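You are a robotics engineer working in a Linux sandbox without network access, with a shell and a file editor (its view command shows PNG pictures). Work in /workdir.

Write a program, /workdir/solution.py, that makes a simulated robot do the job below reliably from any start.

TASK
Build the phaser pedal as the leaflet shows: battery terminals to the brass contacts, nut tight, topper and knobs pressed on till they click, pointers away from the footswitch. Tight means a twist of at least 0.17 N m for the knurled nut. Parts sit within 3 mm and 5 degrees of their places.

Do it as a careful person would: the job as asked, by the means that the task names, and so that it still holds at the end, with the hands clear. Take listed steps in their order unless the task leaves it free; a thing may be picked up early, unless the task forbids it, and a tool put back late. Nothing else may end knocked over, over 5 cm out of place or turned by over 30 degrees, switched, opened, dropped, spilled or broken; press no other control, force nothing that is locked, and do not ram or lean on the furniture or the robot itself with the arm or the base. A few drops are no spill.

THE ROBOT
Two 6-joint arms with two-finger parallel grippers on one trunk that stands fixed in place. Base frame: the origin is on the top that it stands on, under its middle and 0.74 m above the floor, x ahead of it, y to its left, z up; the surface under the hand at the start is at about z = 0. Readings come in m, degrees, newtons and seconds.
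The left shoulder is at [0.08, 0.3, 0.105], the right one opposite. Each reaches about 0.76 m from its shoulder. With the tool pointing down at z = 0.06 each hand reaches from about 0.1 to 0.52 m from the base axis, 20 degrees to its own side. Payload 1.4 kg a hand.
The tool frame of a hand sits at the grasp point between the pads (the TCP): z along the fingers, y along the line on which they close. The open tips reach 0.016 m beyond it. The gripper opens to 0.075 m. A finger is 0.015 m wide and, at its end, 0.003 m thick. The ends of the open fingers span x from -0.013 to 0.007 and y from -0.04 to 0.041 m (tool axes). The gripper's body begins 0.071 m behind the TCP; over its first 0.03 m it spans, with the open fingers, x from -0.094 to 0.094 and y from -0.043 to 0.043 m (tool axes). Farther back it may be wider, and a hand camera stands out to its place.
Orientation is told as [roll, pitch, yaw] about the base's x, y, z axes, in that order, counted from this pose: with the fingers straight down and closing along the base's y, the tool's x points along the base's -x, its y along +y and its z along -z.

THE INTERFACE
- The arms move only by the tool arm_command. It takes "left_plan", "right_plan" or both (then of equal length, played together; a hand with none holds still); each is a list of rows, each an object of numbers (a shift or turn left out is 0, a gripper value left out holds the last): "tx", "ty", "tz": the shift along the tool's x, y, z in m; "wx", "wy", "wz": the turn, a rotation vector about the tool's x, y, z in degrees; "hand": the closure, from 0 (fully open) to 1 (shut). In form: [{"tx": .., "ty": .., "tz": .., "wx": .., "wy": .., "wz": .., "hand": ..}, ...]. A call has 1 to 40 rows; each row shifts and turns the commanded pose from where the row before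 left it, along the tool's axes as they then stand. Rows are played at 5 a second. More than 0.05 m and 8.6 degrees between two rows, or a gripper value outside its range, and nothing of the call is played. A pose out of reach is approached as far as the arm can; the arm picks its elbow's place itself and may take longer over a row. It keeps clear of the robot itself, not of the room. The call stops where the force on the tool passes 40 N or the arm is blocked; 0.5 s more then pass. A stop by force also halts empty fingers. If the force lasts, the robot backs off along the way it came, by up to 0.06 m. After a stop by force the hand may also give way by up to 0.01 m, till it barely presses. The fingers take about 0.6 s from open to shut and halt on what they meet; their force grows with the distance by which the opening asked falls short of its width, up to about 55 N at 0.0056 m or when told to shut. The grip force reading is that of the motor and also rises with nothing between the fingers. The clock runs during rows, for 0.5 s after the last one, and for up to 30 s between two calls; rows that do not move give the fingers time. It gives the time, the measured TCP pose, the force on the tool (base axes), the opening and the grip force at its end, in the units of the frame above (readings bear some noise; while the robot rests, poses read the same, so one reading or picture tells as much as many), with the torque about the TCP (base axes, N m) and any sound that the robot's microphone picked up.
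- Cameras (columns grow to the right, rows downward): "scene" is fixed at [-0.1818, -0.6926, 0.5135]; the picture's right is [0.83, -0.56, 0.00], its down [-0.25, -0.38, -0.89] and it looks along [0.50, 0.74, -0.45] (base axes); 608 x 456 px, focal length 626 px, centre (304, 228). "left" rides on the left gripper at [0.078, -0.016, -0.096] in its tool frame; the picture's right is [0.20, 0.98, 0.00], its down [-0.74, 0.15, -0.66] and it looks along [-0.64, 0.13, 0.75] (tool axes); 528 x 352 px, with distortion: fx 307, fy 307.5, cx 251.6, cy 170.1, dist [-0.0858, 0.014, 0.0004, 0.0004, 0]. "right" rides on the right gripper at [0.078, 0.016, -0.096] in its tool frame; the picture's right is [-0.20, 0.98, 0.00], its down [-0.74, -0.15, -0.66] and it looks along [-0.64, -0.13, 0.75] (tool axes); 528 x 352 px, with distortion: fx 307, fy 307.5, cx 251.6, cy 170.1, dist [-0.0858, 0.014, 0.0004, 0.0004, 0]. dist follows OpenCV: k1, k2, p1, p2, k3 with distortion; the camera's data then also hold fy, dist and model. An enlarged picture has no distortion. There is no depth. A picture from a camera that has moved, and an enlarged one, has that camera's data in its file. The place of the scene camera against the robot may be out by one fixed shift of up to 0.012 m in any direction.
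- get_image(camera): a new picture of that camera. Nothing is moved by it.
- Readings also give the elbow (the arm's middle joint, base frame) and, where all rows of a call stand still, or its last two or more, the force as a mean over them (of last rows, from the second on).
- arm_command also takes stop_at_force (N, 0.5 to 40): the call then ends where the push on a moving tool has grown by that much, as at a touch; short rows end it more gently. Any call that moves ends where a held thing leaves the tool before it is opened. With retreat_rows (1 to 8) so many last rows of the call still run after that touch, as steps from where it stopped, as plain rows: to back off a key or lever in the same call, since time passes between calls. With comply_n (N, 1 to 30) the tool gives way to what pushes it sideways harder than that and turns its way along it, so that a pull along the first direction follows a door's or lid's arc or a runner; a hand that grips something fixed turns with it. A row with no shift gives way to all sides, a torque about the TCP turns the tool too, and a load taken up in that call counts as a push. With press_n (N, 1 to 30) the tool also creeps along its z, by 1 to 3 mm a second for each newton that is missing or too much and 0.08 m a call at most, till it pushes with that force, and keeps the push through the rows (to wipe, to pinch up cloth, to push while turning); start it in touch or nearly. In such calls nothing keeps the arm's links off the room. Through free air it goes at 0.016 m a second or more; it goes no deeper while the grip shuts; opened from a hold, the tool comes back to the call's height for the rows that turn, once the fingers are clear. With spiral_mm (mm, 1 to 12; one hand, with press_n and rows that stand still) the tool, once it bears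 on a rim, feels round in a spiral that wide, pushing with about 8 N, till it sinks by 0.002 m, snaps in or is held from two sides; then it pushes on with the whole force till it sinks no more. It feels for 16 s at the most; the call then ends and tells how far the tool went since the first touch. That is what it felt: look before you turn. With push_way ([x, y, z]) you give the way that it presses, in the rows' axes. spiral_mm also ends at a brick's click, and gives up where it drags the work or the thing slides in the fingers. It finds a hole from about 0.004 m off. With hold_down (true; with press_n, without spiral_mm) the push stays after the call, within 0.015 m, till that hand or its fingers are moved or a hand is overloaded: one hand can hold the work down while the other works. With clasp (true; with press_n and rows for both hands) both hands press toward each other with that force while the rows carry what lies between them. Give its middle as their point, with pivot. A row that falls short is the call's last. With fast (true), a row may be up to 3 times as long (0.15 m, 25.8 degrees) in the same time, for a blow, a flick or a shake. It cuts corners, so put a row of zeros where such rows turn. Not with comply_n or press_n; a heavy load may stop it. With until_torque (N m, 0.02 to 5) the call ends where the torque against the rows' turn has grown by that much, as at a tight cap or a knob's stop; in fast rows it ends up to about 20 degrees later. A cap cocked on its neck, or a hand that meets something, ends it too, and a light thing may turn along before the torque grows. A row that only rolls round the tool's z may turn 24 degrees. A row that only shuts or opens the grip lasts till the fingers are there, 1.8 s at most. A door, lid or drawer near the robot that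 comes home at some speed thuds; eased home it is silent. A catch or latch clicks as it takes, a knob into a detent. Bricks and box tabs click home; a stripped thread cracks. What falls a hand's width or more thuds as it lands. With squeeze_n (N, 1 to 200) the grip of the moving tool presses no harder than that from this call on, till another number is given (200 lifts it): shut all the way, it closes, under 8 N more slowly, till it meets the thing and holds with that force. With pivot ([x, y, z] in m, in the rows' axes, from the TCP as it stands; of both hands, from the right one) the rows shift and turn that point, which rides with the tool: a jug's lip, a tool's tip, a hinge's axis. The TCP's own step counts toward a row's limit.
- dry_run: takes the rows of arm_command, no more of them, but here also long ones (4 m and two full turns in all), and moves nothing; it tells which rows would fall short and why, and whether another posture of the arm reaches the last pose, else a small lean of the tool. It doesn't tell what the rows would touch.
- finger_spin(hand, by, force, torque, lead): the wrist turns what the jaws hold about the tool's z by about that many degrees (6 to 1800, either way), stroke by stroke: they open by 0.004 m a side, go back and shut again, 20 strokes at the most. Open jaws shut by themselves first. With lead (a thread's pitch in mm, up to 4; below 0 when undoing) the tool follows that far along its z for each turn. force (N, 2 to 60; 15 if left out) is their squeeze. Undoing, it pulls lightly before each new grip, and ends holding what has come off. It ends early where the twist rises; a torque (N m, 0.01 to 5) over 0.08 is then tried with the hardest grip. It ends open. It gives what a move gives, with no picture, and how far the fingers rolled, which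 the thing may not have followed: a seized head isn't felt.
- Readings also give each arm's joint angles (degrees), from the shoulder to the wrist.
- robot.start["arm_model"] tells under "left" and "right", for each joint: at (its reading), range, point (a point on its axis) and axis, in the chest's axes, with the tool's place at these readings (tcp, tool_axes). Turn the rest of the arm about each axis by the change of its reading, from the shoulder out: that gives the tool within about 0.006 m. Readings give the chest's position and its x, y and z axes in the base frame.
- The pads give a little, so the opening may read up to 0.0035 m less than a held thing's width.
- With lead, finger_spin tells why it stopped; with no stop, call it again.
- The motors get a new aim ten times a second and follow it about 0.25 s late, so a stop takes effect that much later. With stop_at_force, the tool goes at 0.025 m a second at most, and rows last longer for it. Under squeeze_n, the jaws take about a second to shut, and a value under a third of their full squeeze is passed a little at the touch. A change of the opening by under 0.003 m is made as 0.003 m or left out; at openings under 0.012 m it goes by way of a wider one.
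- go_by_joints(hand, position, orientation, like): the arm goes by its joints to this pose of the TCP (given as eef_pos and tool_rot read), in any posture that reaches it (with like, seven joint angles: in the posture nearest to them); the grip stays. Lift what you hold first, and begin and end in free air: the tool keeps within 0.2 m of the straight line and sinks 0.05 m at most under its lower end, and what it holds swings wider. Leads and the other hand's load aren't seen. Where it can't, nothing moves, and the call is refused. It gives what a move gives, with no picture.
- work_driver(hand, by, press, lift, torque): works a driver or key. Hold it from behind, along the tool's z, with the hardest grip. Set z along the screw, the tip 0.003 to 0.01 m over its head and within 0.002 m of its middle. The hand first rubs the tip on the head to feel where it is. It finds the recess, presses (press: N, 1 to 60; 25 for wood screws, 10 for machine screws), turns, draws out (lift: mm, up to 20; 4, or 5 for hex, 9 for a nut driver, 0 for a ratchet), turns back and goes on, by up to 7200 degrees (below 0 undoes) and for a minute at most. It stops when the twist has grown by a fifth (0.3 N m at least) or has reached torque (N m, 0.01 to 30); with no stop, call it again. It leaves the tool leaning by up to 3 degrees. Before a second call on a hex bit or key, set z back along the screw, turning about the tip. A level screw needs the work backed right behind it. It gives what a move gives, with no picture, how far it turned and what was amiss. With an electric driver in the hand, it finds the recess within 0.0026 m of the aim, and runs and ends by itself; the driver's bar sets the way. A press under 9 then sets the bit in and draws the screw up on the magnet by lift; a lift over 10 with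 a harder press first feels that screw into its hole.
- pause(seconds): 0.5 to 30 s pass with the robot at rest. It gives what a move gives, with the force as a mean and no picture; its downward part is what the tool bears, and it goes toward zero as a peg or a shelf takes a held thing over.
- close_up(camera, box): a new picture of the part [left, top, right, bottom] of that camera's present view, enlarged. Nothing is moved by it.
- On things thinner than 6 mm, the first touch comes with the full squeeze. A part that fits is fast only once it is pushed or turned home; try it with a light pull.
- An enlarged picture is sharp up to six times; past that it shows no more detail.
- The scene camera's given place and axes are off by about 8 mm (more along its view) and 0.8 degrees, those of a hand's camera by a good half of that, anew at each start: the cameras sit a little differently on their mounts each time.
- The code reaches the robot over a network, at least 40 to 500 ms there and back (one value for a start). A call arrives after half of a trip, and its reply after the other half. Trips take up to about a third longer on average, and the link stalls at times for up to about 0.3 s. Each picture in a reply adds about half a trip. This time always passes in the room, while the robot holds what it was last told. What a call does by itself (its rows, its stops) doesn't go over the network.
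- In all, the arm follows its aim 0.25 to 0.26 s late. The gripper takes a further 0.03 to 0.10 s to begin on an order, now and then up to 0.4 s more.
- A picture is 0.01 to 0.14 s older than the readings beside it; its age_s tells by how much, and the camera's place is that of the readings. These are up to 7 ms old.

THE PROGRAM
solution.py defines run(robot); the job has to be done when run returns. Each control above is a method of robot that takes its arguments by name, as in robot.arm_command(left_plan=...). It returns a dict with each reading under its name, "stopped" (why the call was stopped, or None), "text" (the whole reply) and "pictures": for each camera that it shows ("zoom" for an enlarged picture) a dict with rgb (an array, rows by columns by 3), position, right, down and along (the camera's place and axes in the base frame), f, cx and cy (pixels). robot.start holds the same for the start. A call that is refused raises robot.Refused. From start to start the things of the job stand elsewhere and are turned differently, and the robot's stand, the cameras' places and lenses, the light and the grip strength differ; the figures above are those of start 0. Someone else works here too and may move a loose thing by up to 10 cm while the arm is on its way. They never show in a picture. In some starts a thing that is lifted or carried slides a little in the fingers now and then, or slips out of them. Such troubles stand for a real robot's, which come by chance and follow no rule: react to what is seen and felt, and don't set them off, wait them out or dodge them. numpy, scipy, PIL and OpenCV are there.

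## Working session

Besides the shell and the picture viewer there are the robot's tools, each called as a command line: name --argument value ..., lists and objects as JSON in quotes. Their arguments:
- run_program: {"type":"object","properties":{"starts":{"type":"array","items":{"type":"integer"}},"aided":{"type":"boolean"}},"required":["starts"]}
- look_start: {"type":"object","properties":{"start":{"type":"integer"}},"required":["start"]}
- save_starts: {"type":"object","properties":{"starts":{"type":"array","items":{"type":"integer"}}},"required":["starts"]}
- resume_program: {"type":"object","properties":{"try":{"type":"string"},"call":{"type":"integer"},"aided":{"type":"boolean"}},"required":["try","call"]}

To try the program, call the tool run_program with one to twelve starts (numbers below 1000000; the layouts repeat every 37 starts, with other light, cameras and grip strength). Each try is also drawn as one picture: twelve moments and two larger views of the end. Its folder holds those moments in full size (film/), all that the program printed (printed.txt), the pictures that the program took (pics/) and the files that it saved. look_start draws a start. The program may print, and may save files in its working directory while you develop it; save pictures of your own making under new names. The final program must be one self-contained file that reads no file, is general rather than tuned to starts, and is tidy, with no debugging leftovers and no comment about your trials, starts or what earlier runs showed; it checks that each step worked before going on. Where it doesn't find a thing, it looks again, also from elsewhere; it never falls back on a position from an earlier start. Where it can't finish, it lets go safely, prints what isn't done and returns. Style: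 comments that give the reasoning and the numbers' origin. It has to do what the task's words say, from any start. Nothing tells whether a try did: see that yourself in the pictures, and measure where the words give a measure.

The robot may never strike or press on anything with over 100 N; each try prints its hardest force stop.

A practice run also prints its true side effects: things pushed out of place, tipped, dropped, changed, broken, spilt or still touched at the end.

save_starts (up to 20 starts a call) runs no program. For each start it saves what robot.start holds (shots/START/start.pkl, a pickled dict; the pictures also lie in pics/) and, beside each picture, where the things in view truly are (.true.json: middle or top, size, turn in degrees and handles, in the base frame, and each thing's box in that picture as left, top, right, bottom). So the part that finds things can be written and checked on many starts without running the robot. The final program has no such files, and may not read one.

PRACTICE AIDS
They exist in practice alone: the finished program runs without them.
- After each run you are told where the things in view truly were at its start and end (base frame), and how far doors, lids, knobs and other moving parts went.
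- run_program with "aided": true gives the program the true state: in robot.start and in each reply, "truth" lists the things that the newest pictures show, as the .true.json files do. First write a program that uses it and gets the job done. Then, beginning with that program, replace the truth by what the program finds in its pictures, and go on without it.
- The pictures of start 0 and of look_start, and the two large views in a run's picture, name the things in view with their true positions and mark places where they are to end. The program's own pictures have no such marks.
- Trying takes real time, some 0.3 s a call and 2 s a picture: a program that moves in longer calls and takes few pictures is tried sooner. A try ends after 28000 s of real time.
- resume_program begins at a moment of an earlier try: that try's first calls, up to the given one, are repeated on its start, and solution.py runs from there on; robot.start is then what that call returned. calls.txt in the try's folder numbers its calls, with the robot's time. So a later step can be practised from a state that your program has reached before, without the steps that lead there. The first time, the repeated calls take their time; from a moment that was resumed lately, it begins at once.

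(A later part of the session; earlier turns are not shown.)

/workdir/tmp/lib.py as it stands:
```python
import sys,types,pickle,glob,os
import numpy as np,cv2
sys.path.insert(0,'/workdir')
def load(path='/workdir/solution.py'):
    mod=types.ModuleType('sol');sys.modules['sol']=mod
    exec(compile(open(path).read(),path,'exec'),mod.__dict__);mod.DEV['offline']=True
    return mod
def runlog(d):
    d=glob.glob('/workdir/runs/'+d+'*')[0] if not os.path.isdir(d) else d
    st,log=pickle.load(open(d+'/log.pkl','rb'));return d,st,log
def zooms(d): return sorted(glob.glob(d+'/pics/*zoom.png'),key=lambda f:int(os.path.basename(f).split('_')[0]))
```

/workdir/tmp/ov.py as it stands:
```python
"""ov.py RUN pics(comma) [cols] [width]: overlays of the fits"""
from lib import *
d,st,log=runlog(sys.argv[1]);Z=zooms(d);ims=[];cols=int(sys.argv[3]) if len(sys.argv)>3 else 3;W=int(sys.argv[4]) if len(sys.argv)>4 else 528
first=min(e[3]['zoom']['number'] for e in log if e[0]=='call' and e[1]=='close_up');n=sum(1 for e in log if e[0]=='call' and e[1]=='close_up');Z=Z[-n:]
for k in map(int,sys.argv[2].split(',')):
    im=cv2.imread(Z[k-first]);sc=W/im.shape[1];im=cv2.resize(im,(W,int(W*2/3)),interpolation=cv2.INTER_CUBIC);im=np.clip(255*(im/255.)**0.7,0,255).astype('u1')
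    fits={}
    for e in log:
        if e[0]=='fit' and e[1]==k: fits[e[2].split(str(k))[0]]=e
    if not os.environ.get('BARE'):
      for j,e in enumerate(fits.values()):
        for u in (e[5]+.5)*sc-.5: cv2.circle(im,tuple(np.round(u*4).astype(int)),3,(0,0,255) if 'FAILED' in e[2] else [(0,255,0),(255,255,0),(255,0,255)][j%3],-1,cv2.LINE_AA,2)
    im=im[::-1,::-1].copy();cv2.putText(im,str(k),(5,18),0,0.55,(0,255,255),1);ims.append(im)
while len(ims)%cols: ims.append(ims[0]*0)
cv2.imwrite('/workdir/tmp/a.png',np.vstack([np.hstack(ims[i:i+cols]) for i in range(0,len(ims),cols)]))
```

```bash
cd /workdir; for s in 46 48 51; do echo == $s; grep -n "" runs/030_start$s/trace.txt | awk -F: '{$1="";print}' | grep -B14 -m1 -A3 "TROUBLE" | cut -c1-200; done
```

```text
== 46
 110 167.8       arm_command squeeze_n=25.0 F[ 0.9 -0.2 -0.3] M[ 0.01  0.   -0.02] w45.1 None | 
 110 167.8   gripped battery  opening 45.1
 111 167.8    see battery l67 0.51/0.75 s5 len 201 d[-0.8   1.8   0.5  -0.72  0.49 -0.32]
 111 167.8   held battery  [-0.36  0.94 -1.61  0.65  0.52  0.25]
 113 172.8    see base l68 0.48/0.79 s9 len 837 d[-2.16 -0.55  1.74 -0.22  0.45 -0.06]
 113 172.8    see battery l68 0.49/0.74 s14 len 201 d[ 0.37 -0.07 -0.25 -0.18 -0.3  -0.06]
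 114 172.8    see base r69 0.52/0.78 s2 len 1328 d[-0.13 -0.13  0.32  0.02 -0.01  0.08]
 114 172.8    see battery r69 0.59/0.78 s3 len 178 d[ 0.32 -0.16 -0.32  0.19 -0.12  0.03]
 114 172.8   watch battery  miss [ 1.61  0.23 76.77  0.14 -0.93  0.06] doubt [0.18 0.14 0.17 0.2  0.16 0.16]
 116 176.5    see base l70 0.40/0.75 s5 len 667 d[ 0.37 -0.91 -0.1  -0.19  0.19  0.1 ]
 116 176.5    see battery l70 0.29/0.41 s22 len 170 d[-0.41 -0.1   0.8   0.   -0.12  0.01] FAILED
 117 176.5    see base r71 0.54/0.74 s1 len 773 d[ 0.08  0.18 -0.1  -0.02 -0.   -0.03]
 117 176.5    see battery r71 0.18/0.29 s13 len 128 d[ 0.43 -0.17 -0.84  0.11 -0.15  0.1 ] FAILED
 117 176.5   watch battery  miss [-2.21  1.27 18.8   0.62  0.13 -0.12] doubt [0.2  0.09 0.3  0.22 0.17 0.17]
 117 176.5 TROUBLE the battery is not where it should be
 117 176.5   standby 380 -20 12 20 [  71.37 -171.95  203.27]
 119 180.1    see base l72 0.49/0.78 s9 len 944 d[ 0.37  1.04  0.73 -0.05  0.19  0.22]
 119 180.1    see battery l72 0.36/0.46 s33 len 202 d[-0.59 -0.12  1.06 -0.09 -0.2   0.01] FAILED
== 48
  96 148.2   pick battery  miss [  0.15  -2.42 -13.64  -0.55  -0.17  -0.01] doubt [0.31 0.13 0.46 0.22 0.18 0.22]
  98 150.4    see battery l60 0.48/0.72 s12 len 221 d[-0.18 -1.33 -0.4  -0.15  0.05 -0.03]
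  98 150.4   pick battery  miss [-0.08 -1.57 -0.72 -0.29  0.09 -0.04] doubt [0.29 0.11 0.42 0.2  0.17 0.21]
 100 152.5    see battery l61 0.58/0.73 s1 len 221 d[-0.    0.19 -0.16 -0.16  0.01 -0.02]
 100 152.5   pick battery  miss [-0.41 -0.47  0.32 -0.43  0.1  -0.17] doubt [0.28 0.11 0.4  0.19 0.16 0.21]
 101 154.9       arm_command squeeze_n=25.0 F[ 0.4 -0.4  0.4] M[-0.03  0.    0.02] w45.3 None | 
 101 154.9   gripped battery  opening 45.3
 102 154.9    see battery l62 0.57/0.70 s4 len 202 d[-0.82  0.51  0.7  -0.39  0.42 -0.12]
 102 154.9   held battery  [-0.22  1.17 -2.03  0.29  0.46  0.2 ]
 104 160.0    see base l63 0.48/0.78 s13 len 907 d[-1.85 -1.39  1.77 -0.28  0.73  0.15]
 104 160.0    see battery l63 0.40/0.51 s49 len 192 d[-0.93 -0.17  1.08  0.56  0.13  0.  ] FAILED
 105 160.0    see base r64 0.50/0.78 s3 len 1184 d[-0.49 -0.12  0.19  0.03 -0.02 -0.  ]
 105 160.0    see battery r64 0.36/0.71 s75 len 182 d[ 0.69 -0.11 -2.34  1.82 -0.7   0.12] FAILED
 105 160.0   watch battery  miss [ 2.45  0.25 78.52 -0.33 -1.17  0.02] doubt [0.31 0.18 0.45 0.36 0.25 0.28]
 105 160.0 TROUBLE the battery is not where it should be
 105 160.0   standby 430 -28 12 20 [  61.6  -169.38  198.63]
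 107 162.9    see base l65 0.49/0.80 s9 len 865 d[-1.11  0.45  0.85 -0.02  0.11 -0.05]
 107 162.9    see battery l65 0.40/0.47 s45 len 191 d[-0.76 -0.15  0.81  0.58  0.17 -0.07] FAILED
== 51
  96 153.5   pick battery  miss [ -1.36   1.67 -71.84  -0.35  -0.46   0.55] doubt [0.32 0.19 0.51 0.23 0.18 0.2 ]
  98 157.4    see battery l61 0.56/0.75 s5 len 222 d[ 0.64 -0.29 -0.74 -0.23 -0.3   0.05]
  98 157.4   pick battery  miss [  0.25   0.44 -13.43   0.11  -0.13  -0.24] doubt [0.29 0.12 0.44 0.22 0.18 0.21]
 100 159.6    see battery l62 0.55/0.74 s3 len 220 d[ 0.43 -0.29 -0.49 -0.08 -0.15 -0.07]
 100 159.6   pick battery  miss [-0.66 -0.11  0.93  0.09 -0.04 -0.31] doubt [0.27 0.1  0.4  0.2  0.17 0.2 ]
 101 162.2       arm_command squeeze_n=25.0 F[ 2.4 -0.7  0.8] M[ 0.02  0.02 -0.01] w45.2 None | 
 101 162.2   gripped battery  opening 45.2
 102 162.2    see battery l63 0.45/0.73 s9 len 202 d[ 0.59  1.81 -0.34 -1.4  -0.08 -0.38]
 102 162.2   held battery  [ 0.3   0.94 -1.81  1.24 -0.46  0.58]
 104 166.8    see base l64 0.45/0.79 s8 len 799 d[-2.43 -1.21  0.92 -0.1   0.51 -0.01]
 104 166.8    see battery l64 0.34/0.46 s50 len 197 d[-0.87 -0.31  1.08  0.39  0.31  0.1 ] FAILED
 105 166.8    see base r65 0.54/0.80 s2 len 1415 d[-0.05  0.01 -0.03  0.01  0.07  0.06]
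 105 166.8    see battery r65 0.37/0.78 s87 len 172 d[ 0.25  0.03 -2.21  2.33 -0.5   0.25] FAILED
 105 166.8   watch battery  miss [ 2.43 -0.61 78.63 -0.18 -1.03 -0.2 ] doubt [0.28 0.2  0.46 0.4  0.24 0.27]
 105 166.8 TROUBLE the battery is not where it should be
 105 166.8   standby 380 -20 0 0 [ 119.88 -161.35  200.55]
 107 170.1    see base l66 0.50/0.78 s2 len 829 d[-0.21 -0.    0.45  0.02  0.13  0.01]
 107 170.1    see battery l66 0.40/0.52 s45 len 193 d[-0.81 -0.29  1.05  0.44  0.3   0.14] FAILED
```

```bash
cd /workdir; for s in 39 40 43; do echo == $s; grep -B14 -m1 -A3 "TROUBLE" runs/030_start$s/trace.txt | cut -c1-200; done; echo == 37;  grep -B16 -m1 -A22 "TROUBLE" runs/030_start37/trace.txt | cut -c1-200
```

```text
== 39
 36  59.6    see right jack l24 0.25/0.41 s1 len 81 d[ 0.01 -0.    0.03  0.1  -0.08  0.03] FAILED
 37  59.6    see base r25 0.54/0.76 s9 len 998 d[-0.69 -0.42  0.74 -0.21  0.07 -0.06]
 37  59.6    see right jack r25 0.34/0.59 s4 len 88 d[-0.08  0.26  0.48  0.04 -0.09  0.26]
 37  59.6   watch right jack: miss [-1.07 -1.45 17.85 -0.45 -0.25  0.31] doubt [0.09 0.08 0.14 0.24 0.36 0.24]
 39  61.8    see base l26 0.45/0.76 s13 len 939 d[0.43 0.65 0.54 0.02 0.26 0.22]
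 39  61.8    see right jack l26 0.22/0.41 s1 len 83 d[-0.07  0.01  0.05 -0.05  0.25  0.02] FAILED
 40  61.8    see base r27 0.55/0.76 s6 len 978 d[-0.42 -0.23  0.52 -0.13  0.02 -0.05]
 40  61.8    see right jack r27 0.36/0.60 s1 len 87 d[-0.03  0.13  0.15  0.01 -0.06  0.15]
 40  61.8   watch right jack: miss [-1.74  1.24  7.82  0.28 -0.09  0.46] doubt [0.08 0.07 0.12 0.23 0.36 0.22]
 42  63.9    see base l28 0.39/0.76 s22 len 955 d[0.17 1.22 0.16 0.09 0.24 0.25]
 42  63.9    see right jack l28 0.22/0.43 s0 len 82 d[ 0.01 -0.    0.01 -0.   -0.06 -0.04] FAILED
 43  63.9    see base r29 0.55/0.77 s3 len 984 d[-0.17 -0.07  0.3  -0.07  0.   -0.03]
 43  63.9    see right jack r29 0.35/0.57 s2 len 87 d[-0.09  0.12  0.35  0.1   0.01  0.13] FAILED
 43  63.9   watch right jack: miss [-0.6  -0.87  9.03 -0.13 -0.06 -0.05] doubt [0.09 0.12 0.22 0.23 0.36 0.22]
 43  63.9 TROUBLE the right jack is not where it should be
 43  63.9   standby 380 -20 12 20 [  99.46 -158.72  204.15]
 45  66.8    see base l30 0.46/0.79 s21 len 1296 d[ 1.24 -1.49  0.44 -0.18 -0.5   0.12]
 45  66.8    see right jack l30 0.28/0.36 s1 len 81 d[-0.05 -0.    0.02 -0.    0.02  0.02] FAILED
== 40
120 163.5   pick circuit board: miss [  0.64  -0.01 -76.87  -0.05   0.11   0.35] doubt [0.27 0.17 0.42 0.13 0.14 0.17]
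122 166.0    see circuit board l73 0.54/0.79 s2 len 878 d[ 0.23  0.01 -0.49  0.11  0.09  0.05]
122 166.0   pick circuit board: miss [ -0.78  -1.15 -45.41   0.23   0.05  -0.13] doubt [0.25 0.14 0.42 0.13 0.14 0.18]
124 168.4    see circuit board l74 0.50/0.80 s3 len 836 d[-0.04 -0.65 -0.27  0.09 -0.   -0.17]
124 168.4   pick circuit board: miss [-0.14 -0.91  0.19 -0.   -0.29 -0.27] doubt [0.23 0.11 0.37 0.13 0.14 0.18]
125 170.7       arm_command squeeze_n=25.0 F[ 0.7 -0.1  1.9] M[ 0.    0.05 -0.02] w45.2 None | 
125 170.7   gripped circuit board: opening 45.2
126 170.7    see circuit board l75 0.52/0.79 s1 len 790 d[-0.33  0.75 -0.23  0.3   0.1   0.16]
126 170.7   held circuit board: [ 1.28  0.13 -0.69 -0.38 -0.03  0.11]
128 174.8    see base l76 0.27/0.73 s3 len 275 d[-1.19 -0.37  0.99 -0.17  0.19  0.08]
128 174.8    see circuit board l76 0.40/0.70 s348 len 798 d[-0.25 -0.05 -0.51 -0.34 -1.32  0.28] FAILED
129 174.8    see base r77 0.39/0.78 s1 len 580 d[0.19 0.07 0.06 0.02 0.   0.04]
129 174.8    see circuit board r77 0.25/0.65 s153 len 584 d[-1.29 -1.12 -0.91  0.48 -2.56  0.58] FAILED
129 174.8   watch circuit board: miss [ 1.76 -0.79 61.58 -2.46 -2.22 -0.16] doubt [0.33 0.27 0.49 0.23 0.25 0.2 ]
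129 174.8 TROUBLE the circuit board is not where it should be
129 174.8   standby 380 -20 0 20 [ 122.06 -182.87  203.64]
131 177.3    see base l78 0.27/0.70 s15 len 254 d[ 0.38 -0.26  0.65 -0.2  -0.49  0.39]
131 177.3    see circuit board l78 0.40/0.68 s317 len 800 d[-0.25 -0.03 -0.47 -0.34 -1.27  0.23] FAILED
== 43
 92 132.1   grip battery 0 0 2.0
 93 132.1    see battery l57 0.59/0.79 s8 len 227 d[ 0.1  -0.16  0.18 -0.22 -0.61  0.04]
 93 132.1   pick battery: miss [  1.83   2.68 -69.82  -0.41  -1.07   0.49] doubt [0.36 0.2  0.56 0.23 0.19 0.22]
 95 135.5    see battery l58 0.54/0.73 s7 len 223 d[ 0.92  0.27 -0.94 -0.18 -0.31  0.06]
 95 135.5   pick battery: miss [  0.52   0.95 -14.39  -0.19  -0.28  -0.11] doubt [0.32 0.13 0.5  0.22 0.19 0.22]
 97 137.5    see battery l59 0.54/0.70 s4 len 221 d[-0.26 -0.23  0.06 -0.17  0.32 -0.12]
 97 137.5   pick battery: miss [ 0.99  0.35  1.22 -0.25  0.23 -0.24] doubt [0.3  0.11 0.45 0.2  0.18 0.22]
 99 139.5    see battery l60 0.54/0.69 s3 len 222 d[-0.28  0.21  0.27 -0.15  0.21 -0.09]
 99 139.5   pick battery: miss [ 0.28 -0.12  0.97 -0.05  0.22 -0.33] doubt [0.29 0.11 0.44 0.19 0.17 0.21]
100 141.7       arm_command squeeze_n=25.0 F[ 0.5 -0.5 -0.3] M[ 0.01 -0.02  0.  ] w45.4 None | 
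100 141.7   gripped battery: opening 45.4
101 141.7    see battery l61 0.49/0.68 s7 len 204 d[-0.42  1.28  0.51 -0.77  0.49 -0.69]
101 141.7   held battery: [ 0.87  1.13 -1.74  0.69  0.61  0.63]
102 144.7       arm_command  F[ 7.4 -2.4  3. ] M[0.07 0.12 0.09] w21.6 stopped in row 6 (left hand): the held thing left the tool; the commanded pose is now the measured one | stopped in row 6 (left h
102 144.7 TROUBLE the battery slipped out of the fingers
105 144.7    found battery l64 0.62/0.79 at [341.1  186.58   6.  ] 11.6
105 144.7   standby 380 -20 12 20 [  80.72 -162.66  203.  ]
105 144.7   grip battery 0 0 2.0
== 37
 54  75.0   grip left jack 90 0 2.0
 55  75.0    see left jack l35 0.57/0.81 s2 len 180 d[-0.09  0.1  -0.3  -0.04  0.4  -0.04]
 55  75.0   pick left jack: miss [  3.64  -0.73 -75.71  -0.2   -0.3   -0.44] doubt [0.23 0.37 0.7  0.22 0.19 0.24]
 57  77.4    see left jack l36 0.49/0.78 s6 len 181 d[-1.05  0.95 -0.18 -0.12  0.14 -0.12]
 57  77.4   pick left jack: miss [ -3.    -1.04 -21.57  -0.13   0.75  -0.25] doubt [0.15 0.34 0.59 0.21 0.18 0.23]
 58  78.4       arm_command  F[ 0.2 -1.1  1. ] M[ 0.01 -0.01  0.  ] w30.4 None | left hand out of reach, approached as far as the arm can: row 1 (row 1: the arm would meet the robot's body; short by 0
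 59  78.4    see left jack l37 0.56/0.78 s1 len 181 d[-0.09  0.24 -0.3  -0.04  0.08 -0.05]
 59  78.4   pick left jack: miss [ -2.97  -0.95 -21.67  -0.17   0.79  -0.29] doubt [0.15 0.31 0.53 0.2  0.17 0.22]
 60  79.5       arm_command  F[-2.5 -0.4  0.8] M[0.04 0.06 0.01] w30.4 None | left hand out of reach, approached as far as the arm can: row 1 (row 1: the arm would meet the robot's body; short by 0.01
 61  79.5    see left jack l38 0.55/0.77 s1 len 181 d[-0.16  0.15 -0.25 -0.02  0.05 -0.03]
 61  79.5   pick left jack: miss [ -2.94  -0.95 -21.65  -0.19   0.8   -0.32] doubt [0.15 0.3  0.51 0.19 0.16 0.21]
 62  80.6       arm_command  F[-0.6 -0.4  0.9] M[0.06 0.02 0.06] w30.4 None | left hand out of reach, approached as far as the arm can: row 1 (row 1: the arm would meet the robot's body; short by 0.01
 63  80.6    see left jack l39 0.56/0.78 s0 len 181 d[-0.07  0.17 -0.19 -0.02  0.04 -0.01]
 63  80.6   pick left jack: miss [ -2.92  -0.91 -21.69  -0.21   0.81  -0.32] doubt [0.14 0.3  0.5  0.19 0.16 0.21]
 64  83.1       arm_command squeeze_n=25.0 F[0.3 0.2 0. ] M[ 0.03 -0.01  0.03] w0.0 None | 
 64  83.1   gripped left jack: opening 0.0
 65  84.1 TROUBLE the fingers did not close on the left jack
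 65  84.1   standby 380 -20 12 20 [  77.2  -166.99  203.92]
 65  84.1   grip left jack 90 0 2.0
 67  85.8    fingers left 0.78 s34 [-4.84  4.38  3.28  0.44 -0.11 -0.27]
 67  85.8    see left jack l40 0.47/0.78 s4 len 175 d[-0.33  0.2  -0.78  1.29  1.29 -0.02]
 67  85.8   grip left jack 90 0 2.0
 68  85.8    see left jack l41 0.59/0.81 s5 len 179 d[ 0.26 -0.27  0.22 -0.83 -0.75 -0.17]
 68  85.8   pick left jack: miss [ -1.81   0.33 -71.16   0.59   0.75  -0.13] doubt [0.21 0.38 0.72 0.33 0.24 0.25]
 69  88.0       arm_command  F[-0.3  0.5  1.3] M[-0.02  0.07  0.03] w30.0 None | left hand out of reach, approached as far as the arm can: row 5 (row 5: the arm would meet the robot's body; short by 0
 70  88.0    see left jack l42 0.52/0.78 s4 len 181 d[-0.23  0.9   0.2  -0.17 -0.18  0.06]
 70  88.0   pick left jack: miss [ -1.17   0.61 -21.8   -0.27  -0.03  -0.12] doubt [0.15 0.36 0.6  0.28 0.21 0.23]
 71  89.0       arm_command  F[ 0.  -0.5 -0.7] M[-0.01  0.01  0.05] w30.0 None | left hand out of reach, approached as far as the arm can: row 1 (row 1: the arm would meet the robot's body; short by 0
 72  89.0    see left jack l43 0.53/0.77 s1 len 181 d[-0.19  0.1  -0.07 -0.09 -0.03 -0.03]
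 72  89.0   pick left jack: miss [ -1.23   0.65 -21.83  -0.33  -0.17  -0.04] doubt [0.14 0.33 0.54 0.24 0.18 0.21]
 73  90.1       arm_command  F[-0.1 -0.1  0.5] M[-0.01  0.    0.02] w30.0 None | left hand out of reach, approached as far as the arm can: row 1 (row 1: the arm would meet the robot's body; short by 0
 74  90.1    see left jack l44 0.55/0.78 s0 len 181 d[-0.04  0.09 -0.03 -0.06 -0.02 -0.01]
 74  90.1   pick left jack: miss [ -1.23   0.67 -21.82  -0.39  -0.2   -0.05] doubt [0.14 0.32 0.51 0.22 0.17 0.2 ]
 75  91.2       arm_command  F[-1.5  0.5  0.5] M[-0.07  0.02  0.02] w30.0 None | left hand out of reach, approached as far as the arm can: row 1 (row 1: the arm would meet the robot's body; short by 0
 76  91.2    see left jack l45 0.56/0.78 s0 len 181 d[-0.03  0.08 -0.12 -0.04 -0.01 -0.  ]
 76  91.2   pick left jack: miss [ -1.21   0.66 -21.77  -0.42  -0.22  -0.04] doubt [0.14 0.31 0.5  0.21 0.17 0.2 ]
 77  93.4       arm_command squeeze_n=25.0 F[0.1 0.2 0.2] M[ 0.01 -0.01 -0.05] w0.0 None | 
 77  93.4   gripped left jack: opening 0.0
 78  94.4 TROUBLE the fingers did not close on the left jack
```

```bash
cd /workdir/tmp; python3 ov.py 030_start48 61,62,63,64,65,66 3 528; cp a.png b.png; python3 ov.py 030_start40 74,75,76,77 2 640; grep -B2 -A3 "slipped" ../runs/030_start{44,52}/trace.txt | cut -c1-330;  grep -m3 "out of reach" ../runs/030_start37/trace.txt | cut -c1-520
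```

```text
../runs/030_start44/trace.txt-174 203.5   held shell: [-0.55 -0.11 -1.94 -0.12 -0.22  0.11]
../runs/030_start44/trace.txt-175 206.1       arm_command  F[ 0.2 -0.3  1.2] M[-0.03  0.09 -0.01] w29.7 stopped in row 5 (right hand): the held thing left the tool; the commanded pose is now the measured one | stopped in row 5 (right hand): the held thing left the tool; the commanded pose is now the measured one
../runs/030_start44/trace.txt:175 206.1 TROUBLE the shell slipped out of the fingers
../runs/030_start44/trace.txt-181 213.6    fingers right 0.83 s2 [-0.78 -7.15 -3.63 -0.58 -0.11 -0.13]
../runs/030_start44/trace.txt-181 213.6    see base r108 0.45/0.72 s10 len 1086 d[-1.13 -2.24 -0.12  0.01 -0.13  0.26]
../runs/030_start44/trace.txt-181 213.6    see nut r108 0.55/0.80 s1 len 155 d[ 0.34  0.19 -0.34  0.02 -0.04  0.05]
--
../runs/030_start52/trace.txt-105 118.1   watch battery: miss [ 1.58 -3.07 79.1   0.72 -0.89  0.07] doubt [0.17 0.16 0.18 0.16 0.16 0.14]
../runs/030_start52/trace.txt-106 121.5       arm_command  F[-6.2  6.1 -2. ] M[-0.08 -0.01  0.11] w17.6 stopped in row 7 (left hand): the held thing left the tool; the commanded pose is now the measured one | stopped in row 7 (left hand): the held thing left the tool; the commanded pose is now the measured one
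../runs/030_start52/trace.txt:106 121.5 TROUBLE the battery slipped out of the fingers
../runs/030_start52/trace.txt-112 128.9    fingers left 0.82 s5 [ 1.89 -3.79 -7.57  0.04  0.78 -0.12]
../runs/030_start52/trace.txt-112 128.9    see base l67 0.28/0.68 s24 len 724 d[1.87 5.38 0.13 0.43 0.24 0.4 ]
../runs/030_start52/trace.txt-112 128.9    see circuit board l67 0.27/0.75 s46 len 852 d[-0.89 -3.87  0.64 -0.01 -0.15 -0.09]
 58  78.4       arm_command  F[ 0.2 -1.1  1. ] M[ 0.01 -0.01  0.  ] w30.4 None | left hand out of reach, approached as far as the arm can: row 1 (row 1: the arm would meet the robot's body; short by 0.011 m and 0.0 degrees)
 60  79.5       arm_command  F[-2.5 -0.4  0.8] M[0.04 0.06 0.01] w30.4 None | left hand out of reach, approached as far as the arm can: row 1 (row 1: the arm would meet the robot's body; short by 0.011 m and 0.0 degrees)
 62  80.6       arm_command  F[-0.6 -0.4  0.9] M[0.06 0.02 0.06] w30.4 None | left hand out of reach, approached as far as the arm can: row 1 (row 1: the arm would meet the robot's body; short by 0.011 m and 0.0 degrees)
```

View /workdir/tmp/b.png

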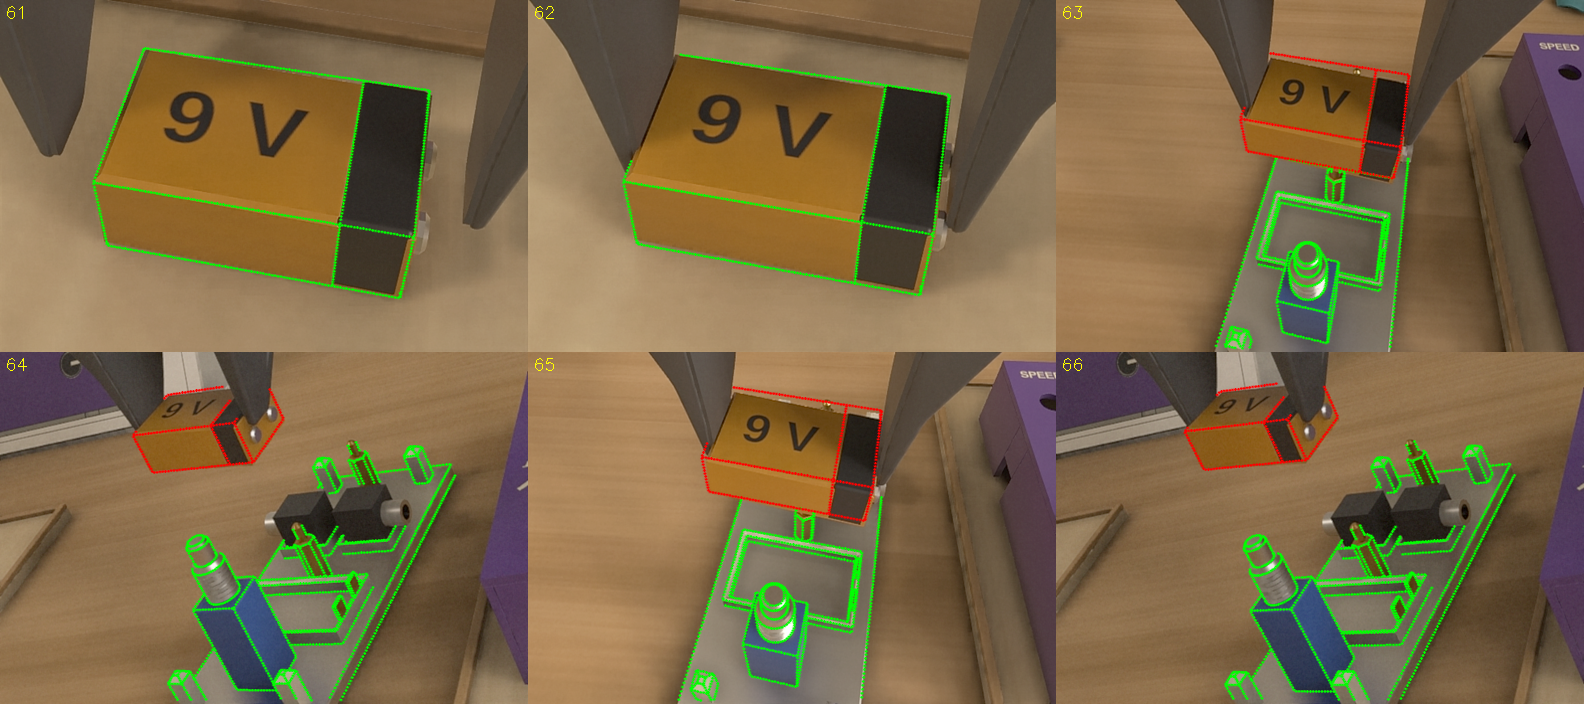

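View /workdir/tmp/a.png

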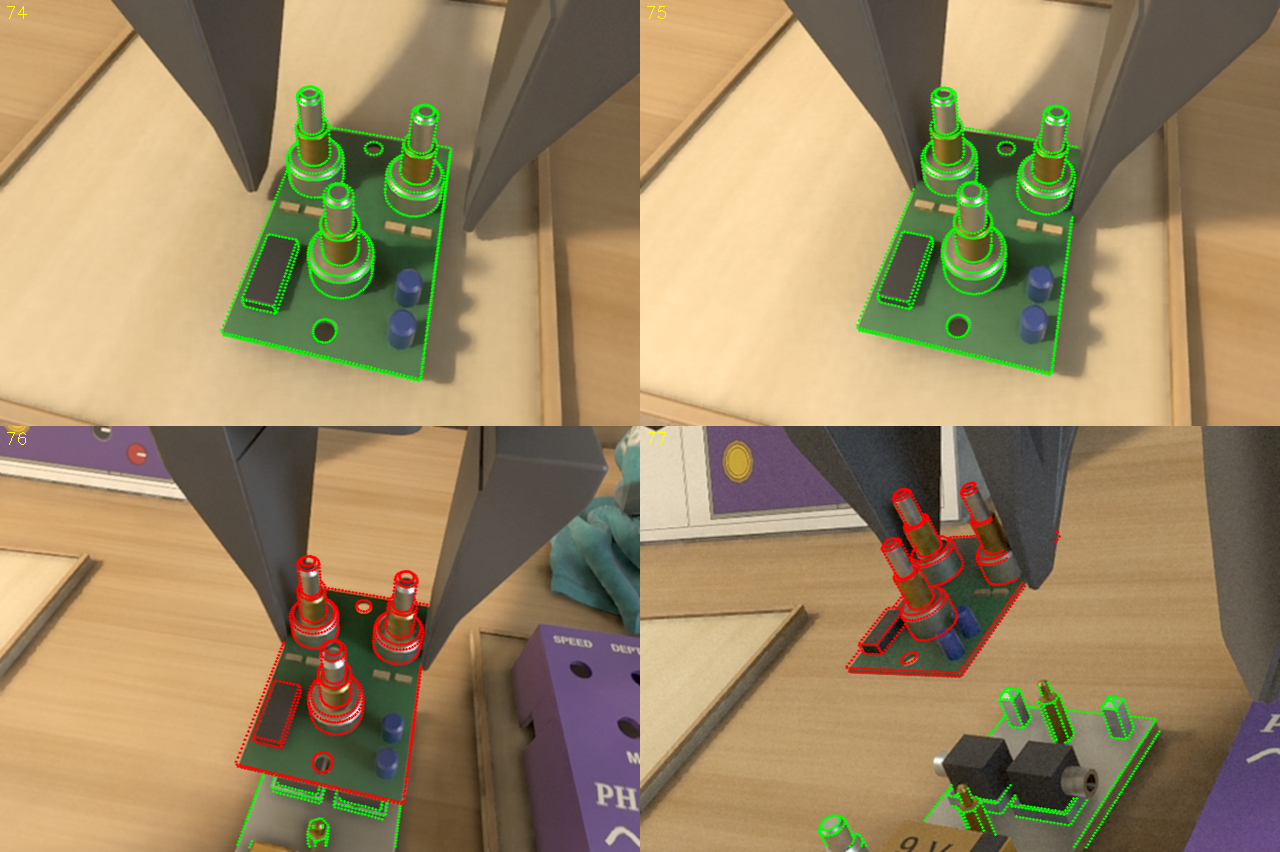

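```bash
cd /workdir; for s in 40 43 44 46 48 49 50 51 52; do echo == $s; grep -A5 "gripped battery" runs/030_start$s/trace.txt | grep -E "gripped|held|see battery" | cut -c1-130; done; cd tmp; python3 - <<'EOF'
from lib import *
for s in (40,43,44,46,48,49,50,51,52):
    d,st,log=runlog(f'030_start{s}');n=0;out=[];on=False
    for e in log:
        if e[0]=='call':
            n+=1
            if e[1]=='arm_command' and 'left_plan' in e[2]:
                w=e[3]['left_gripper_width']*1000;f=e[3]['left_grip_force']
                if 40<w<47 and f>5: out.append(f'{n}:{w:.1f}/{f:.0f}')
    print(s,' '.join(out))
EOF
```

```text
== 40
 98 138.4   gripped battery: opening 45.2
 99 138.4    see battery l60 0.56/0.78 s3 len 205 d[-0.45  1.23  0.13 -0.56  0.23 -0.45]
 99 138.4   held battery: [ 0.17  1.03 -2.37  0.57  0.23  0.7 ]
101 143.2    see battery l61 0.52/0.73 s10 len 207 d[ 0.39 -0.   -0.34 -0.1  -0.14  0.  ]
== 43
100 141.7   gripped battery: opening 45.4
101 141.7    see battery l61 0.49/0.68 s7 len 204 d[-0.42  1.28  0.51 -0.77  0.49 -0.69]
101 141.7   held battery: [ 0.87  1.13 -1.74  0.69  0.61  0.63]
102 144.7       arm_command  F[ 7.4 -2.4  3. ] M[0.07 0.12 0.09] w21.6 stopped in row 6 (left hand): the held thing left the tool;
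115 159.2   gripped battery: opening 45.4
116 159.2    see battery l70 0.52/0.68 s5 len 204 d[ 0.14  0.94 -0.48 -1.31 -0.68 -0.86]
116 159.2   held battery: [-0.19  0.91  0.24  1.56 -0.49  0.72]
118 163.9    see battery l71 0.46/0.61 s61 len 199 d[-1.   -0.57  1.44  0.33  0.1   0.04] FAILED
== 44
114 141.6   gripped battery: opening 45.3
115 141.6    see battery l71 0.51/0.71 s6 len 231 d[ 0.1   2.04 -0.3  -1.99 -0.42 -0.8 ]
115 141.6   held battery: [-0.54  0.71 -0.97  2.03 -0.47  0.74]
117 145.8    see battery l72 0.53/0.78 s1 len 231 d[-0.05  0.02  0.05 -0.03  0.07  0.01]
== 46
110 167.8   gripped battery: opening 45.1
111 167.8    see battery l67 0.51/0.75 s5 len 201 d[-0.8   1.8   0.5  -0.72  0.49 -0.32]
111 167.8   held battery: [-0.36  0.94 -1.61  0.65  0.52  0.25]
113 172.8    see battery l68 0.49/0.74 s14 len 201 d[ 0.37 -0.07 -0.25 -0.18 -0.3  -0.06]
== 48
101 154.9   gripped battery: opening 45.3
102 154.9    see battery l62 0.57/0.70 s4 len 202 d[-0.82  0.51  0.7  -0.39  0.42 -0.12]
102 154.9   held battery: [-0.22  1.17 -2.03  0.29  0.46  0.2 ]
104 160.0    see battery l63 0.40/0.51 s49 len 192 d[-0.93 -0.17  1.08  0.56  0.13  0.  ] FAILED
== 49
 89 117.1   gripped battery: opening 45.3
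 90 117.1    see battery l54 0.58/0.77 s1 len 202 d[-0.23 -0.11  0.22 -0.44  0.04 -0.28]
 90 117.1   held battery: [ 0.21  1.08 -0.64  0.27  0.27  0.58]
 92 121.5    see battery l55 0.46/0.62 s33 len 191 d[ 0.55  0.01 -0.95  0.71  0.05  0.17]
== 50
114 134.5   gripped battery: opening 45.4
115 134.5    see battery l70 0.55/0.76 s5 len 205 d[-0.92  0.93  0.36 -0.45  0.3  -0.65]
115 134.5   held battery: [ 0.66  1.12 -0.57  0.22  0.26  0.79]
117 138.9    see battery l71 0.47/0.66 s61 len 201 d[ 0.45 -0.18 -0.59  0.7  -0.54  0.26] FAILED
== 51
101 162.2   gripped battery: opening 45.2
102 162.2    see battery l63 0.45/0.73 s9 len 202 d[ 0.59  1.81 -0.34 -1.4  -0.08 -0.38]
102 162.2   held battery: [ 0.3   0.94 -1.81  1.24 -0.46  0.58]
104 166.8    see battery l64 0.34/0.46 s50 len 197 d[-0.87 -0.31  1.08  0.39  0.31  0.1 ] FAILED
== 52
101 114.1   gripped battery: opening 45.4
102 114.1    see battery l61 0.52/0.71 s5 len 231 d[ 0.29  1.25 -0.74 -1.41 -0.3  -0.86]
102 114.1   held battery: [-0.4   0.9  -0.59  1.32 -0.57  0.73]
104 118.1    see battery l62 0.50/0.73 s1 len 232 d[ 0.18  0.07 -0.26  0.03 -0.05  0.01]
157 195.1   gripped battery: opening 45.4
158 195.1    see battery l91 0.43/0.73 s9 len 159 d[ 0.27  1.29  1.15 -1.3   0.7   0.17]
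158 195.1   held battery: [-0.66  0.87 -2.33  1.43  0.32  0.16]
160 197.3    see battery l92 0.49/0.76 s12 len 231 d[ 0.56  0.06 -0.38  0.04 -0.72 -0.05]
40 98:45.2/22 100:45.2/22 103:45.2/22 106:45.2/21 109:45.2/22 110:45.2/22 113:45.2/22 125:45.2/21 127:45.2/21 130:45.2/21 133:45.2/20 136:45.2/20 139:45.2/20
43 100:45.4/22 115:45.4/22 117:43.1/22 120:43.1/22 123:43.1/22 126:43.1/22
44 114:45.3/22 116:45.3/22 119:45.3/22 122:45.3/22 125:45.3/22 126:45.3/22 129:45.3/21 141:45.3/22 143:45.3/22 146:45.3/22 149:45.3/22 152:45.3/22 155:45.3/22 156:45.3/22 159:45.3/22
46 110:45.1/25 112:45.1/26 115:43.2/25 118:43.2/25 121:43.2/26 124:43.2/25 127:43.2/26
48 101:45.3/22 103:43.5/22 106:43.5/22 109:43.4/21 112:43.4/21 115:43.4/21
49 89:45.3/21 91:43.3/22 94:43.3/22 97:43.3/23 100:43.3/22 103:43.3/22 104:43.3/22 107:43.3/22 119:45.3/22 121:45.3/21 124:45.3/22 127:45.3/21 130:45.3/21 133:45.3/21 136:45.3/22 139:45.3/21 140:45.3/22 143:45.3/21
50 114:45.4/21 116:43.6/22 119:43.6/22 122:43.6/23 125:43.6/22 128:43.6/22 131:43.6/23 132:43.2/22 135:43.2/22 147:45.4/21 149:45.4/21 152:45.4/22 155:45.4/21 158:45.4/21 161:45.4/22 162:45.4/21 165:45.4/21
51 101:45.2/23 103:43.5/23 106:43.5/23 109:43.5/23 112:43.5/22 115:43.5/22
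52 101:45.4/21 103:45.4/21 157:45.4/26 159:45.4/26 162:45.4/26 165:45.4/26 168:45.4/26 169:45.4/26 172:45.4/26 186:45.4/21 188:45.4/21 191:45.4/21 194:45.4/21 197:45.4/21 200:45.4/21 201:45.4/21 204:45.4/21
```

```bash
cd /workdir; sed -n '/slipped/,$p' runs/030_start52/trace.txt | grep -vE "see (base|circuit|right jack|left jack|shell|nut|topper|.*knob)" | head -40 | cut -c1-170; sed -n '/slipped/,$p' runs/030_start44/trace.txt | grep -vE "see (base|circuit|right jack|left jack|battery|nut|topper|.*knob)" | head -8 | cut -c1-170; cd tmp; BARE=1 python3 ov.py 030_start52 61,62,63,64,65,66,67,68,69 3 480
```

```text
106 121.5 TROUBLE the battery slipped out of the fingers
112 128.9    fingers left 0.82 s5 [ 1.89 -3.79 -7.57  0.04  0.78 -0.12]
114 132.1    fingers left 0.80 s14 [ 2.22 -3.72 -7.57  0.05  0.66 -0.08]
116 135.4    fingers left 0.80 s4 [ 2.2  -3.79 -7.55  0.05  0.67 -0.11]
118 137.4    fingers left 0.80 s9 [ 2.19 -3.79 -7.55  0.08  0.67 -0.13]
120 140.5    fingers left 0.77 s5 [ 2.26 -3.84 -7.44  0.05  0.61 -0.14]
122 143.0    fingers left 0.81 s4 [ 2.3  -3.84 -7.33  0.07  0.56 -0.16]
125 146.4    fingers left 0.81 s3 [ 2.33 -3.89 -7.31  0.06  0.54 -0.18]
127 150.5    fingers left 0.79 s4 [ 2.35 -3.89 -7.27  0.07  0.53 -0.19]
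129 153.0    fingers left 0.78 s3 [ 2.37 -3.91 -7.23  0.07  0.5  -0.2 ]
131 157.0    fingers left 0.77 s11 [ 2.4  -3.88 -7.22  0.08  0.49 -0.2 ]
134 162.6    fingers right 0.83 s1 [ 2.79 -1.31  7.82 -0.58  0.06  0.35]
137 167.4    fingers right 0.82 s1 [ 2.83 -1.32  7.84 -0.58  0.04  0.35]
139 170.7    fingers right 0.82 s0 [ 2.78 -1.35  7.78 -0.6   0.08  0.36]
141 173.0    fingers right 0.78 s3 [ 2.86 -1.41  7.87 -0.61  0.02  0.34]
143 176.5    fingers right 0.77 s3 [ 2.77 -1.21  7.86 -0.51  0.06  0.37]
145 179.3    fingers right 0.80 s4 [ 2.84 -1.13  7.97 -0.51 -0.02  0.42]
147 182.0    fingers right 0.81 s2 [ 2.88 -1.13  8.   -0.5  -0.04  0.41]
148 182.0    found battery r86 0.57/0.75 at [230.96 -18.48   8.7 ] -0.1
148 182.0   standby 380 -20 0 0 [ 118.84 -164.24  205.03]
149 186.4   grip battery 0 0 2.0
151 189.6    fingers left 0.79 s8 [ 2.33 -3.92 -7.24  0.06  0.52 -0.2 ]
151 189.6    see battery l87 0.45/0.81 s9 len 167 d[ 0.52  1.29 -2.4   0.04  0.06 -0.04]
151 189.6   grip battery 0 0 2.0
152 189.6    see battery l88 0.55/0.79 s7 len 174 d[-0.4  -0.19  0.07 -0.07  0.04 -0.08]
152 189.6   pick battery: miss [ -5.02   1.5  -68.54   0.27   1.03  -0.17] doubt [0.22 0.13 0.35 0.14 0.16 0.15]
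154 192.1    see battery l89 0.50/0.75 s6 len 152 d[-0.6  -1.08  0.2  -0.19 -0.01  0.12]
154 192.1   pick battery: miss [  1.15  -1.51 -12.89  -0.54  -0.28  -0.19] doubt [0.26 0.1  0.41 0.18 0.19 0.17]
156 193.5    see battery l90 0.50/0.72 s6 len 155 d[ 0.23 -0.45  0.82 -0.2  -0.    0.06]
156 193.5   pick battery: miss [ 0.94 -1.17  0.15 -0.48 -0.31 -0.14] doubt [0.25 0.09 0.38 0.18 0.18 0.17]
157 195.1       arm_command squeeze_n=25.0 F[ 3.  -5.8  1.5] M[ 0.09  0.02 -0.08] w45.4 None | 
157 195.1   gripped battery: opening 45.4
158 195.1    see battery l91 0.43/0.73 s9 len 159 d[ 0.27  1.29  1.15 -1.3   0.7   0.17]
158 195.1   held battery: [-0.66  0.87 -2.33  1.43  0.32  0.16]
160 197.3    see battery l92 0.49/0.76 s12 len 231 d[ 0.56  0.06 -0.38  0.04 -0.72 -0.05]
161 197.3    see battery r93 0.54/0.78 s4 len 168 d[-0.13 -0.23  0.51  0.17  0.37 -0.12]
161 197.3   watch battery: miss [ 2.06 -3.5  81.56 -0.4  -0.72  0.45] doubt [0.18 0.16 0.21 0.16 0.19 0.14]
163 199.8    see battery l94 0.50/0.77 s1 len 195 d[ 0.01  0.01 -0.    0.02 -0.17 -0.02]
164 199.8    see battery r95 0.57/0.76 s3 len 121 d[ 0.18  0.06 -0.32 -0.14 -0.23 -0.02]
164 199.8   watch battery: miss [-2.79  1.24 17.67  0.44 -0.08  0.05] doubt [0.12 0.08 0.16 0.14 0.15 0.12]
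175 206.1 TROUBLE the shell slipped out of the fingers
181 213.6    fingers right 0.83 s2 [-0.78 -7.15 -3.63 -0.58 -0.11 -0.13]
183 217.3    fingers right 0.83 s1 [-0.72 -7.14 -3.71 -0.56 -0.12 -0.14]
184 217.3    found shell r110 0.53/0.81 at [ 295.35 -197.16    5.66] -4.9
184 217.3   standby 430 -20 0 0 [129.05 127.58 235.55]
185 223.2   grip shell 0 0 2.0
187 226.0    fingers right 0.83 s5 [-0.76 -7.22 -3.68 -0.59 -0.11 -0.16]
187 226.0    see shell r111 0.61/0.86 s4 len 428 d[-0.13  0.36 -0.16  0.05 -0.18  0.12]
```

View /workdir/tmp/a.png

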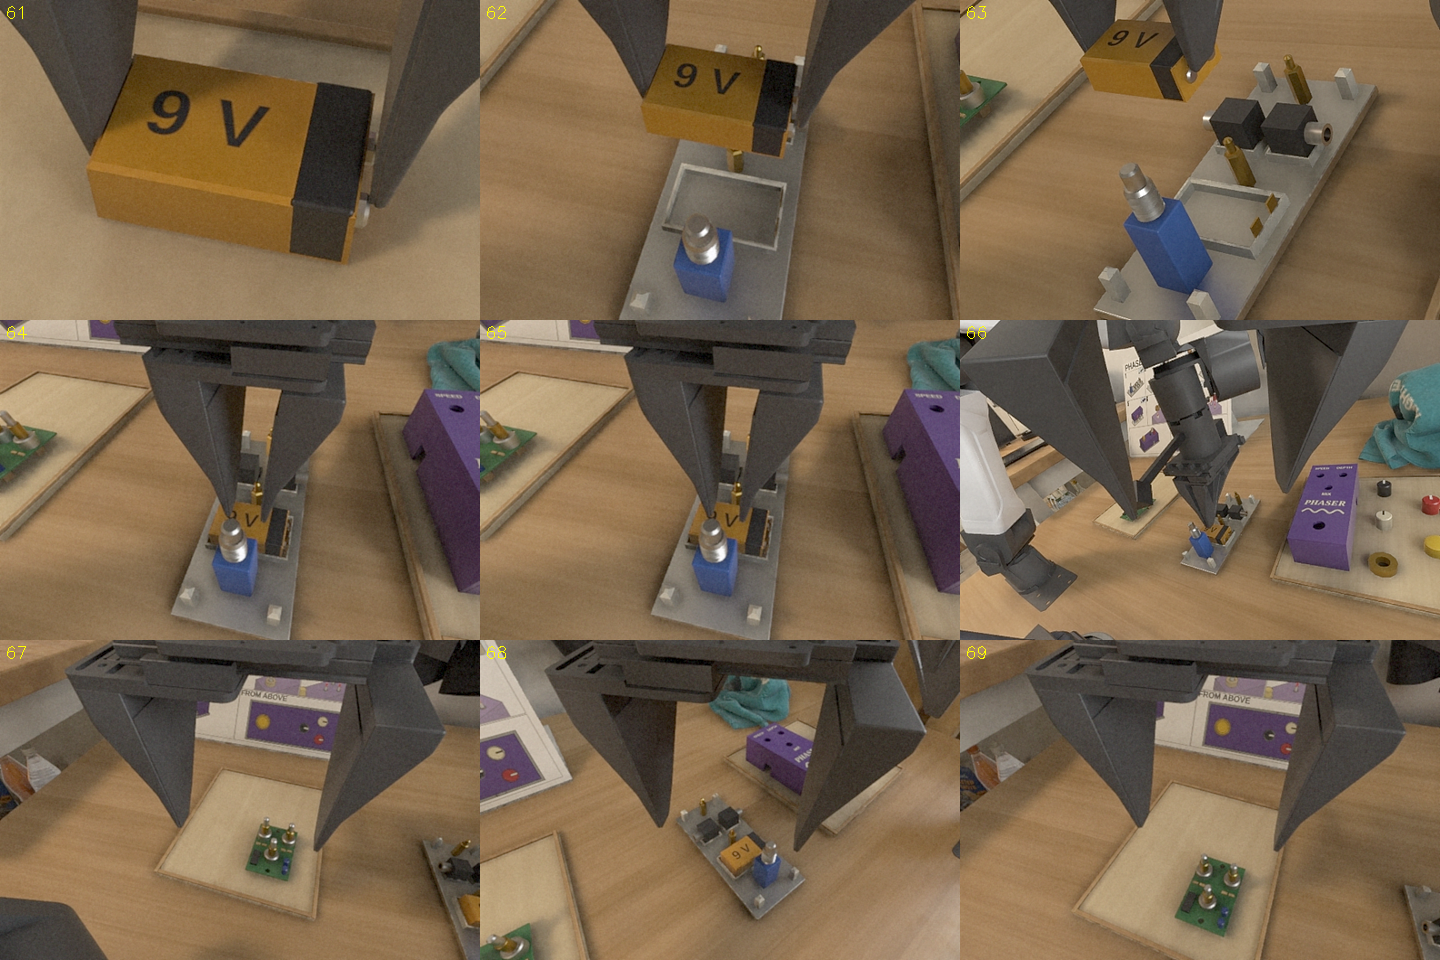

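```bash
cd /workdir; for s in 40 44 49 50 52; do echo == $s; grep -A4 "lowered battery" runs/030_start$s/trace.txt | grep -E "lowered|watch" | cut -c1-130; done; cd tmp; python3 ov.py 030_start39 20,21,22,23,28,29 3 528; cp a.png b.png; BARE=1 python3 ov.py 030_start39 20,21,22,23,28,29 3 528;  python3 -c "
import cv2,numpy as np
cv2.imwrite('a.png',np.vstack([cv2.imread('b.png'),cv2.imread('a.png')[352:]]))"; grep "right jack" ../runs/030_start39/trace.txt | head -20 | cut -c1-130
```

```text
== 40
109 152.3   lowered battery to 0.0: [-0.38 -0.3   0.66  0.02  0.22 -0.08] F 1.6
== 44
125 153.8   lowered battery to 0.0: [ 0.94 -0.39  0.41 -0.25 -0.26  0.1 ] F 1.0
== 49
103 131.2   lowered battery to 0.0: [ 0.33 -0.8   0.63 -0.01 -0.18  0.28] F 0.0
== 50
131 150.5   lowered battery to 0.0: [-0.11 -1.28  0.23 -0.14 -0.01 -0.17] F 2.8
== 52
168 204.2   lowered battery to 0.0: [-0.3   0.07  0.77 -0.02 -0.22  0.01] F 2.0
  4   3.1    found right jack l3 0.47/0.75 at [288.36 224.39   5.01] -13.8
 10  21.8    see right jack l7 0.39/0.68 s5 len 177 d[-0.23  3.4   0.56  0.47 -0.19  0.57]
 22  40.7   grip right jack -90 0 2.0
 24  45.4    see right jack l17 0.47/0.80 s4 len 144 d[ 0.71 -0.11  0.87  0.01 -0.3  -0.05]
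 24  45.4   grip right jack -90 0 2.0
 25  45.4    see right jack l18 0.52/0.81 s4 len 146 d[-0.05  0.    0.11 -0.21  0.19 -0.38]
 25  45.4   pick right jack: miss [  1.6   -0.08 -69.82  -0.13   0.53  -0.72] doubt [0.23 0.36 0.48 0.19 0.18 0.26]
 27  48.2    see right jack l19 0.53/0.82 s3 len 143 d[ 0.04  0.07  0.03 -0.26  0.19 -0.15]
 27  48.2   pick right jack: miss [  0.21   0.93 -18.62  -0.31   0.22  -0.23] doubt [0.14 0.35 0.54 0.21 0.19 0.25]
 29  49.9    see right jack l20 0.47/0.79 s2 len 142 d[ 0.15 -0.28 -0.3  -0.19  0.1  -0.  ]
 29  49.9   pick right jack: miss [ 0.18  0.73 -0.15 -0.34 -0.16  0.18] doubt [0.12 0.34 0.5  0.2  0.19 0.25]
 30  51.9   gripped right jack: opening 15.2
 31  51.9    see right jack l21 0.46/0.80 s4 len 81 d[-0.14 -0.98 -0.02 -0.46  0.    0.02]
 31  51.9   held right jack: [-0.35  0.26 -0.52 -0.32 -0.54 -0.1 ]
 33  56.6    see right jack l22 0.52/0.84 s0 len 81 d[ 0.08 -0.16 -0.19 -0.1   0.07 -0.04]
 34  56.6    see right jack r23 0.48/0.78 s3 len 91 d[-0.24 -0.22  0.4   0.32  0.12  0.29]
 34  56.6   watch right jack: miss [ 3.45 -1.37 78.46 -8.51 -1.31 -0.21] doubt [0.19 0.15 0.19 0.24 0.36 0.28]
 36  59.6    see right jack l24 0.25/0.41 s1 len 81 d[ 0.01 -0.    0.03  0.1  -0.08  0.03] FAILED
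 37  59.6    see right jack r25 0.34/0.59 s4 len 88 d[-0.08  0.26  0.48  0.04 -0.09  0.26]
 37  59.6   watch right jack: miss [-1.07 -1.45 17.85 -0.45 -0.25  0.31] doubt [0.09 0.08 0.14 0.24 0.36 0.24]
```

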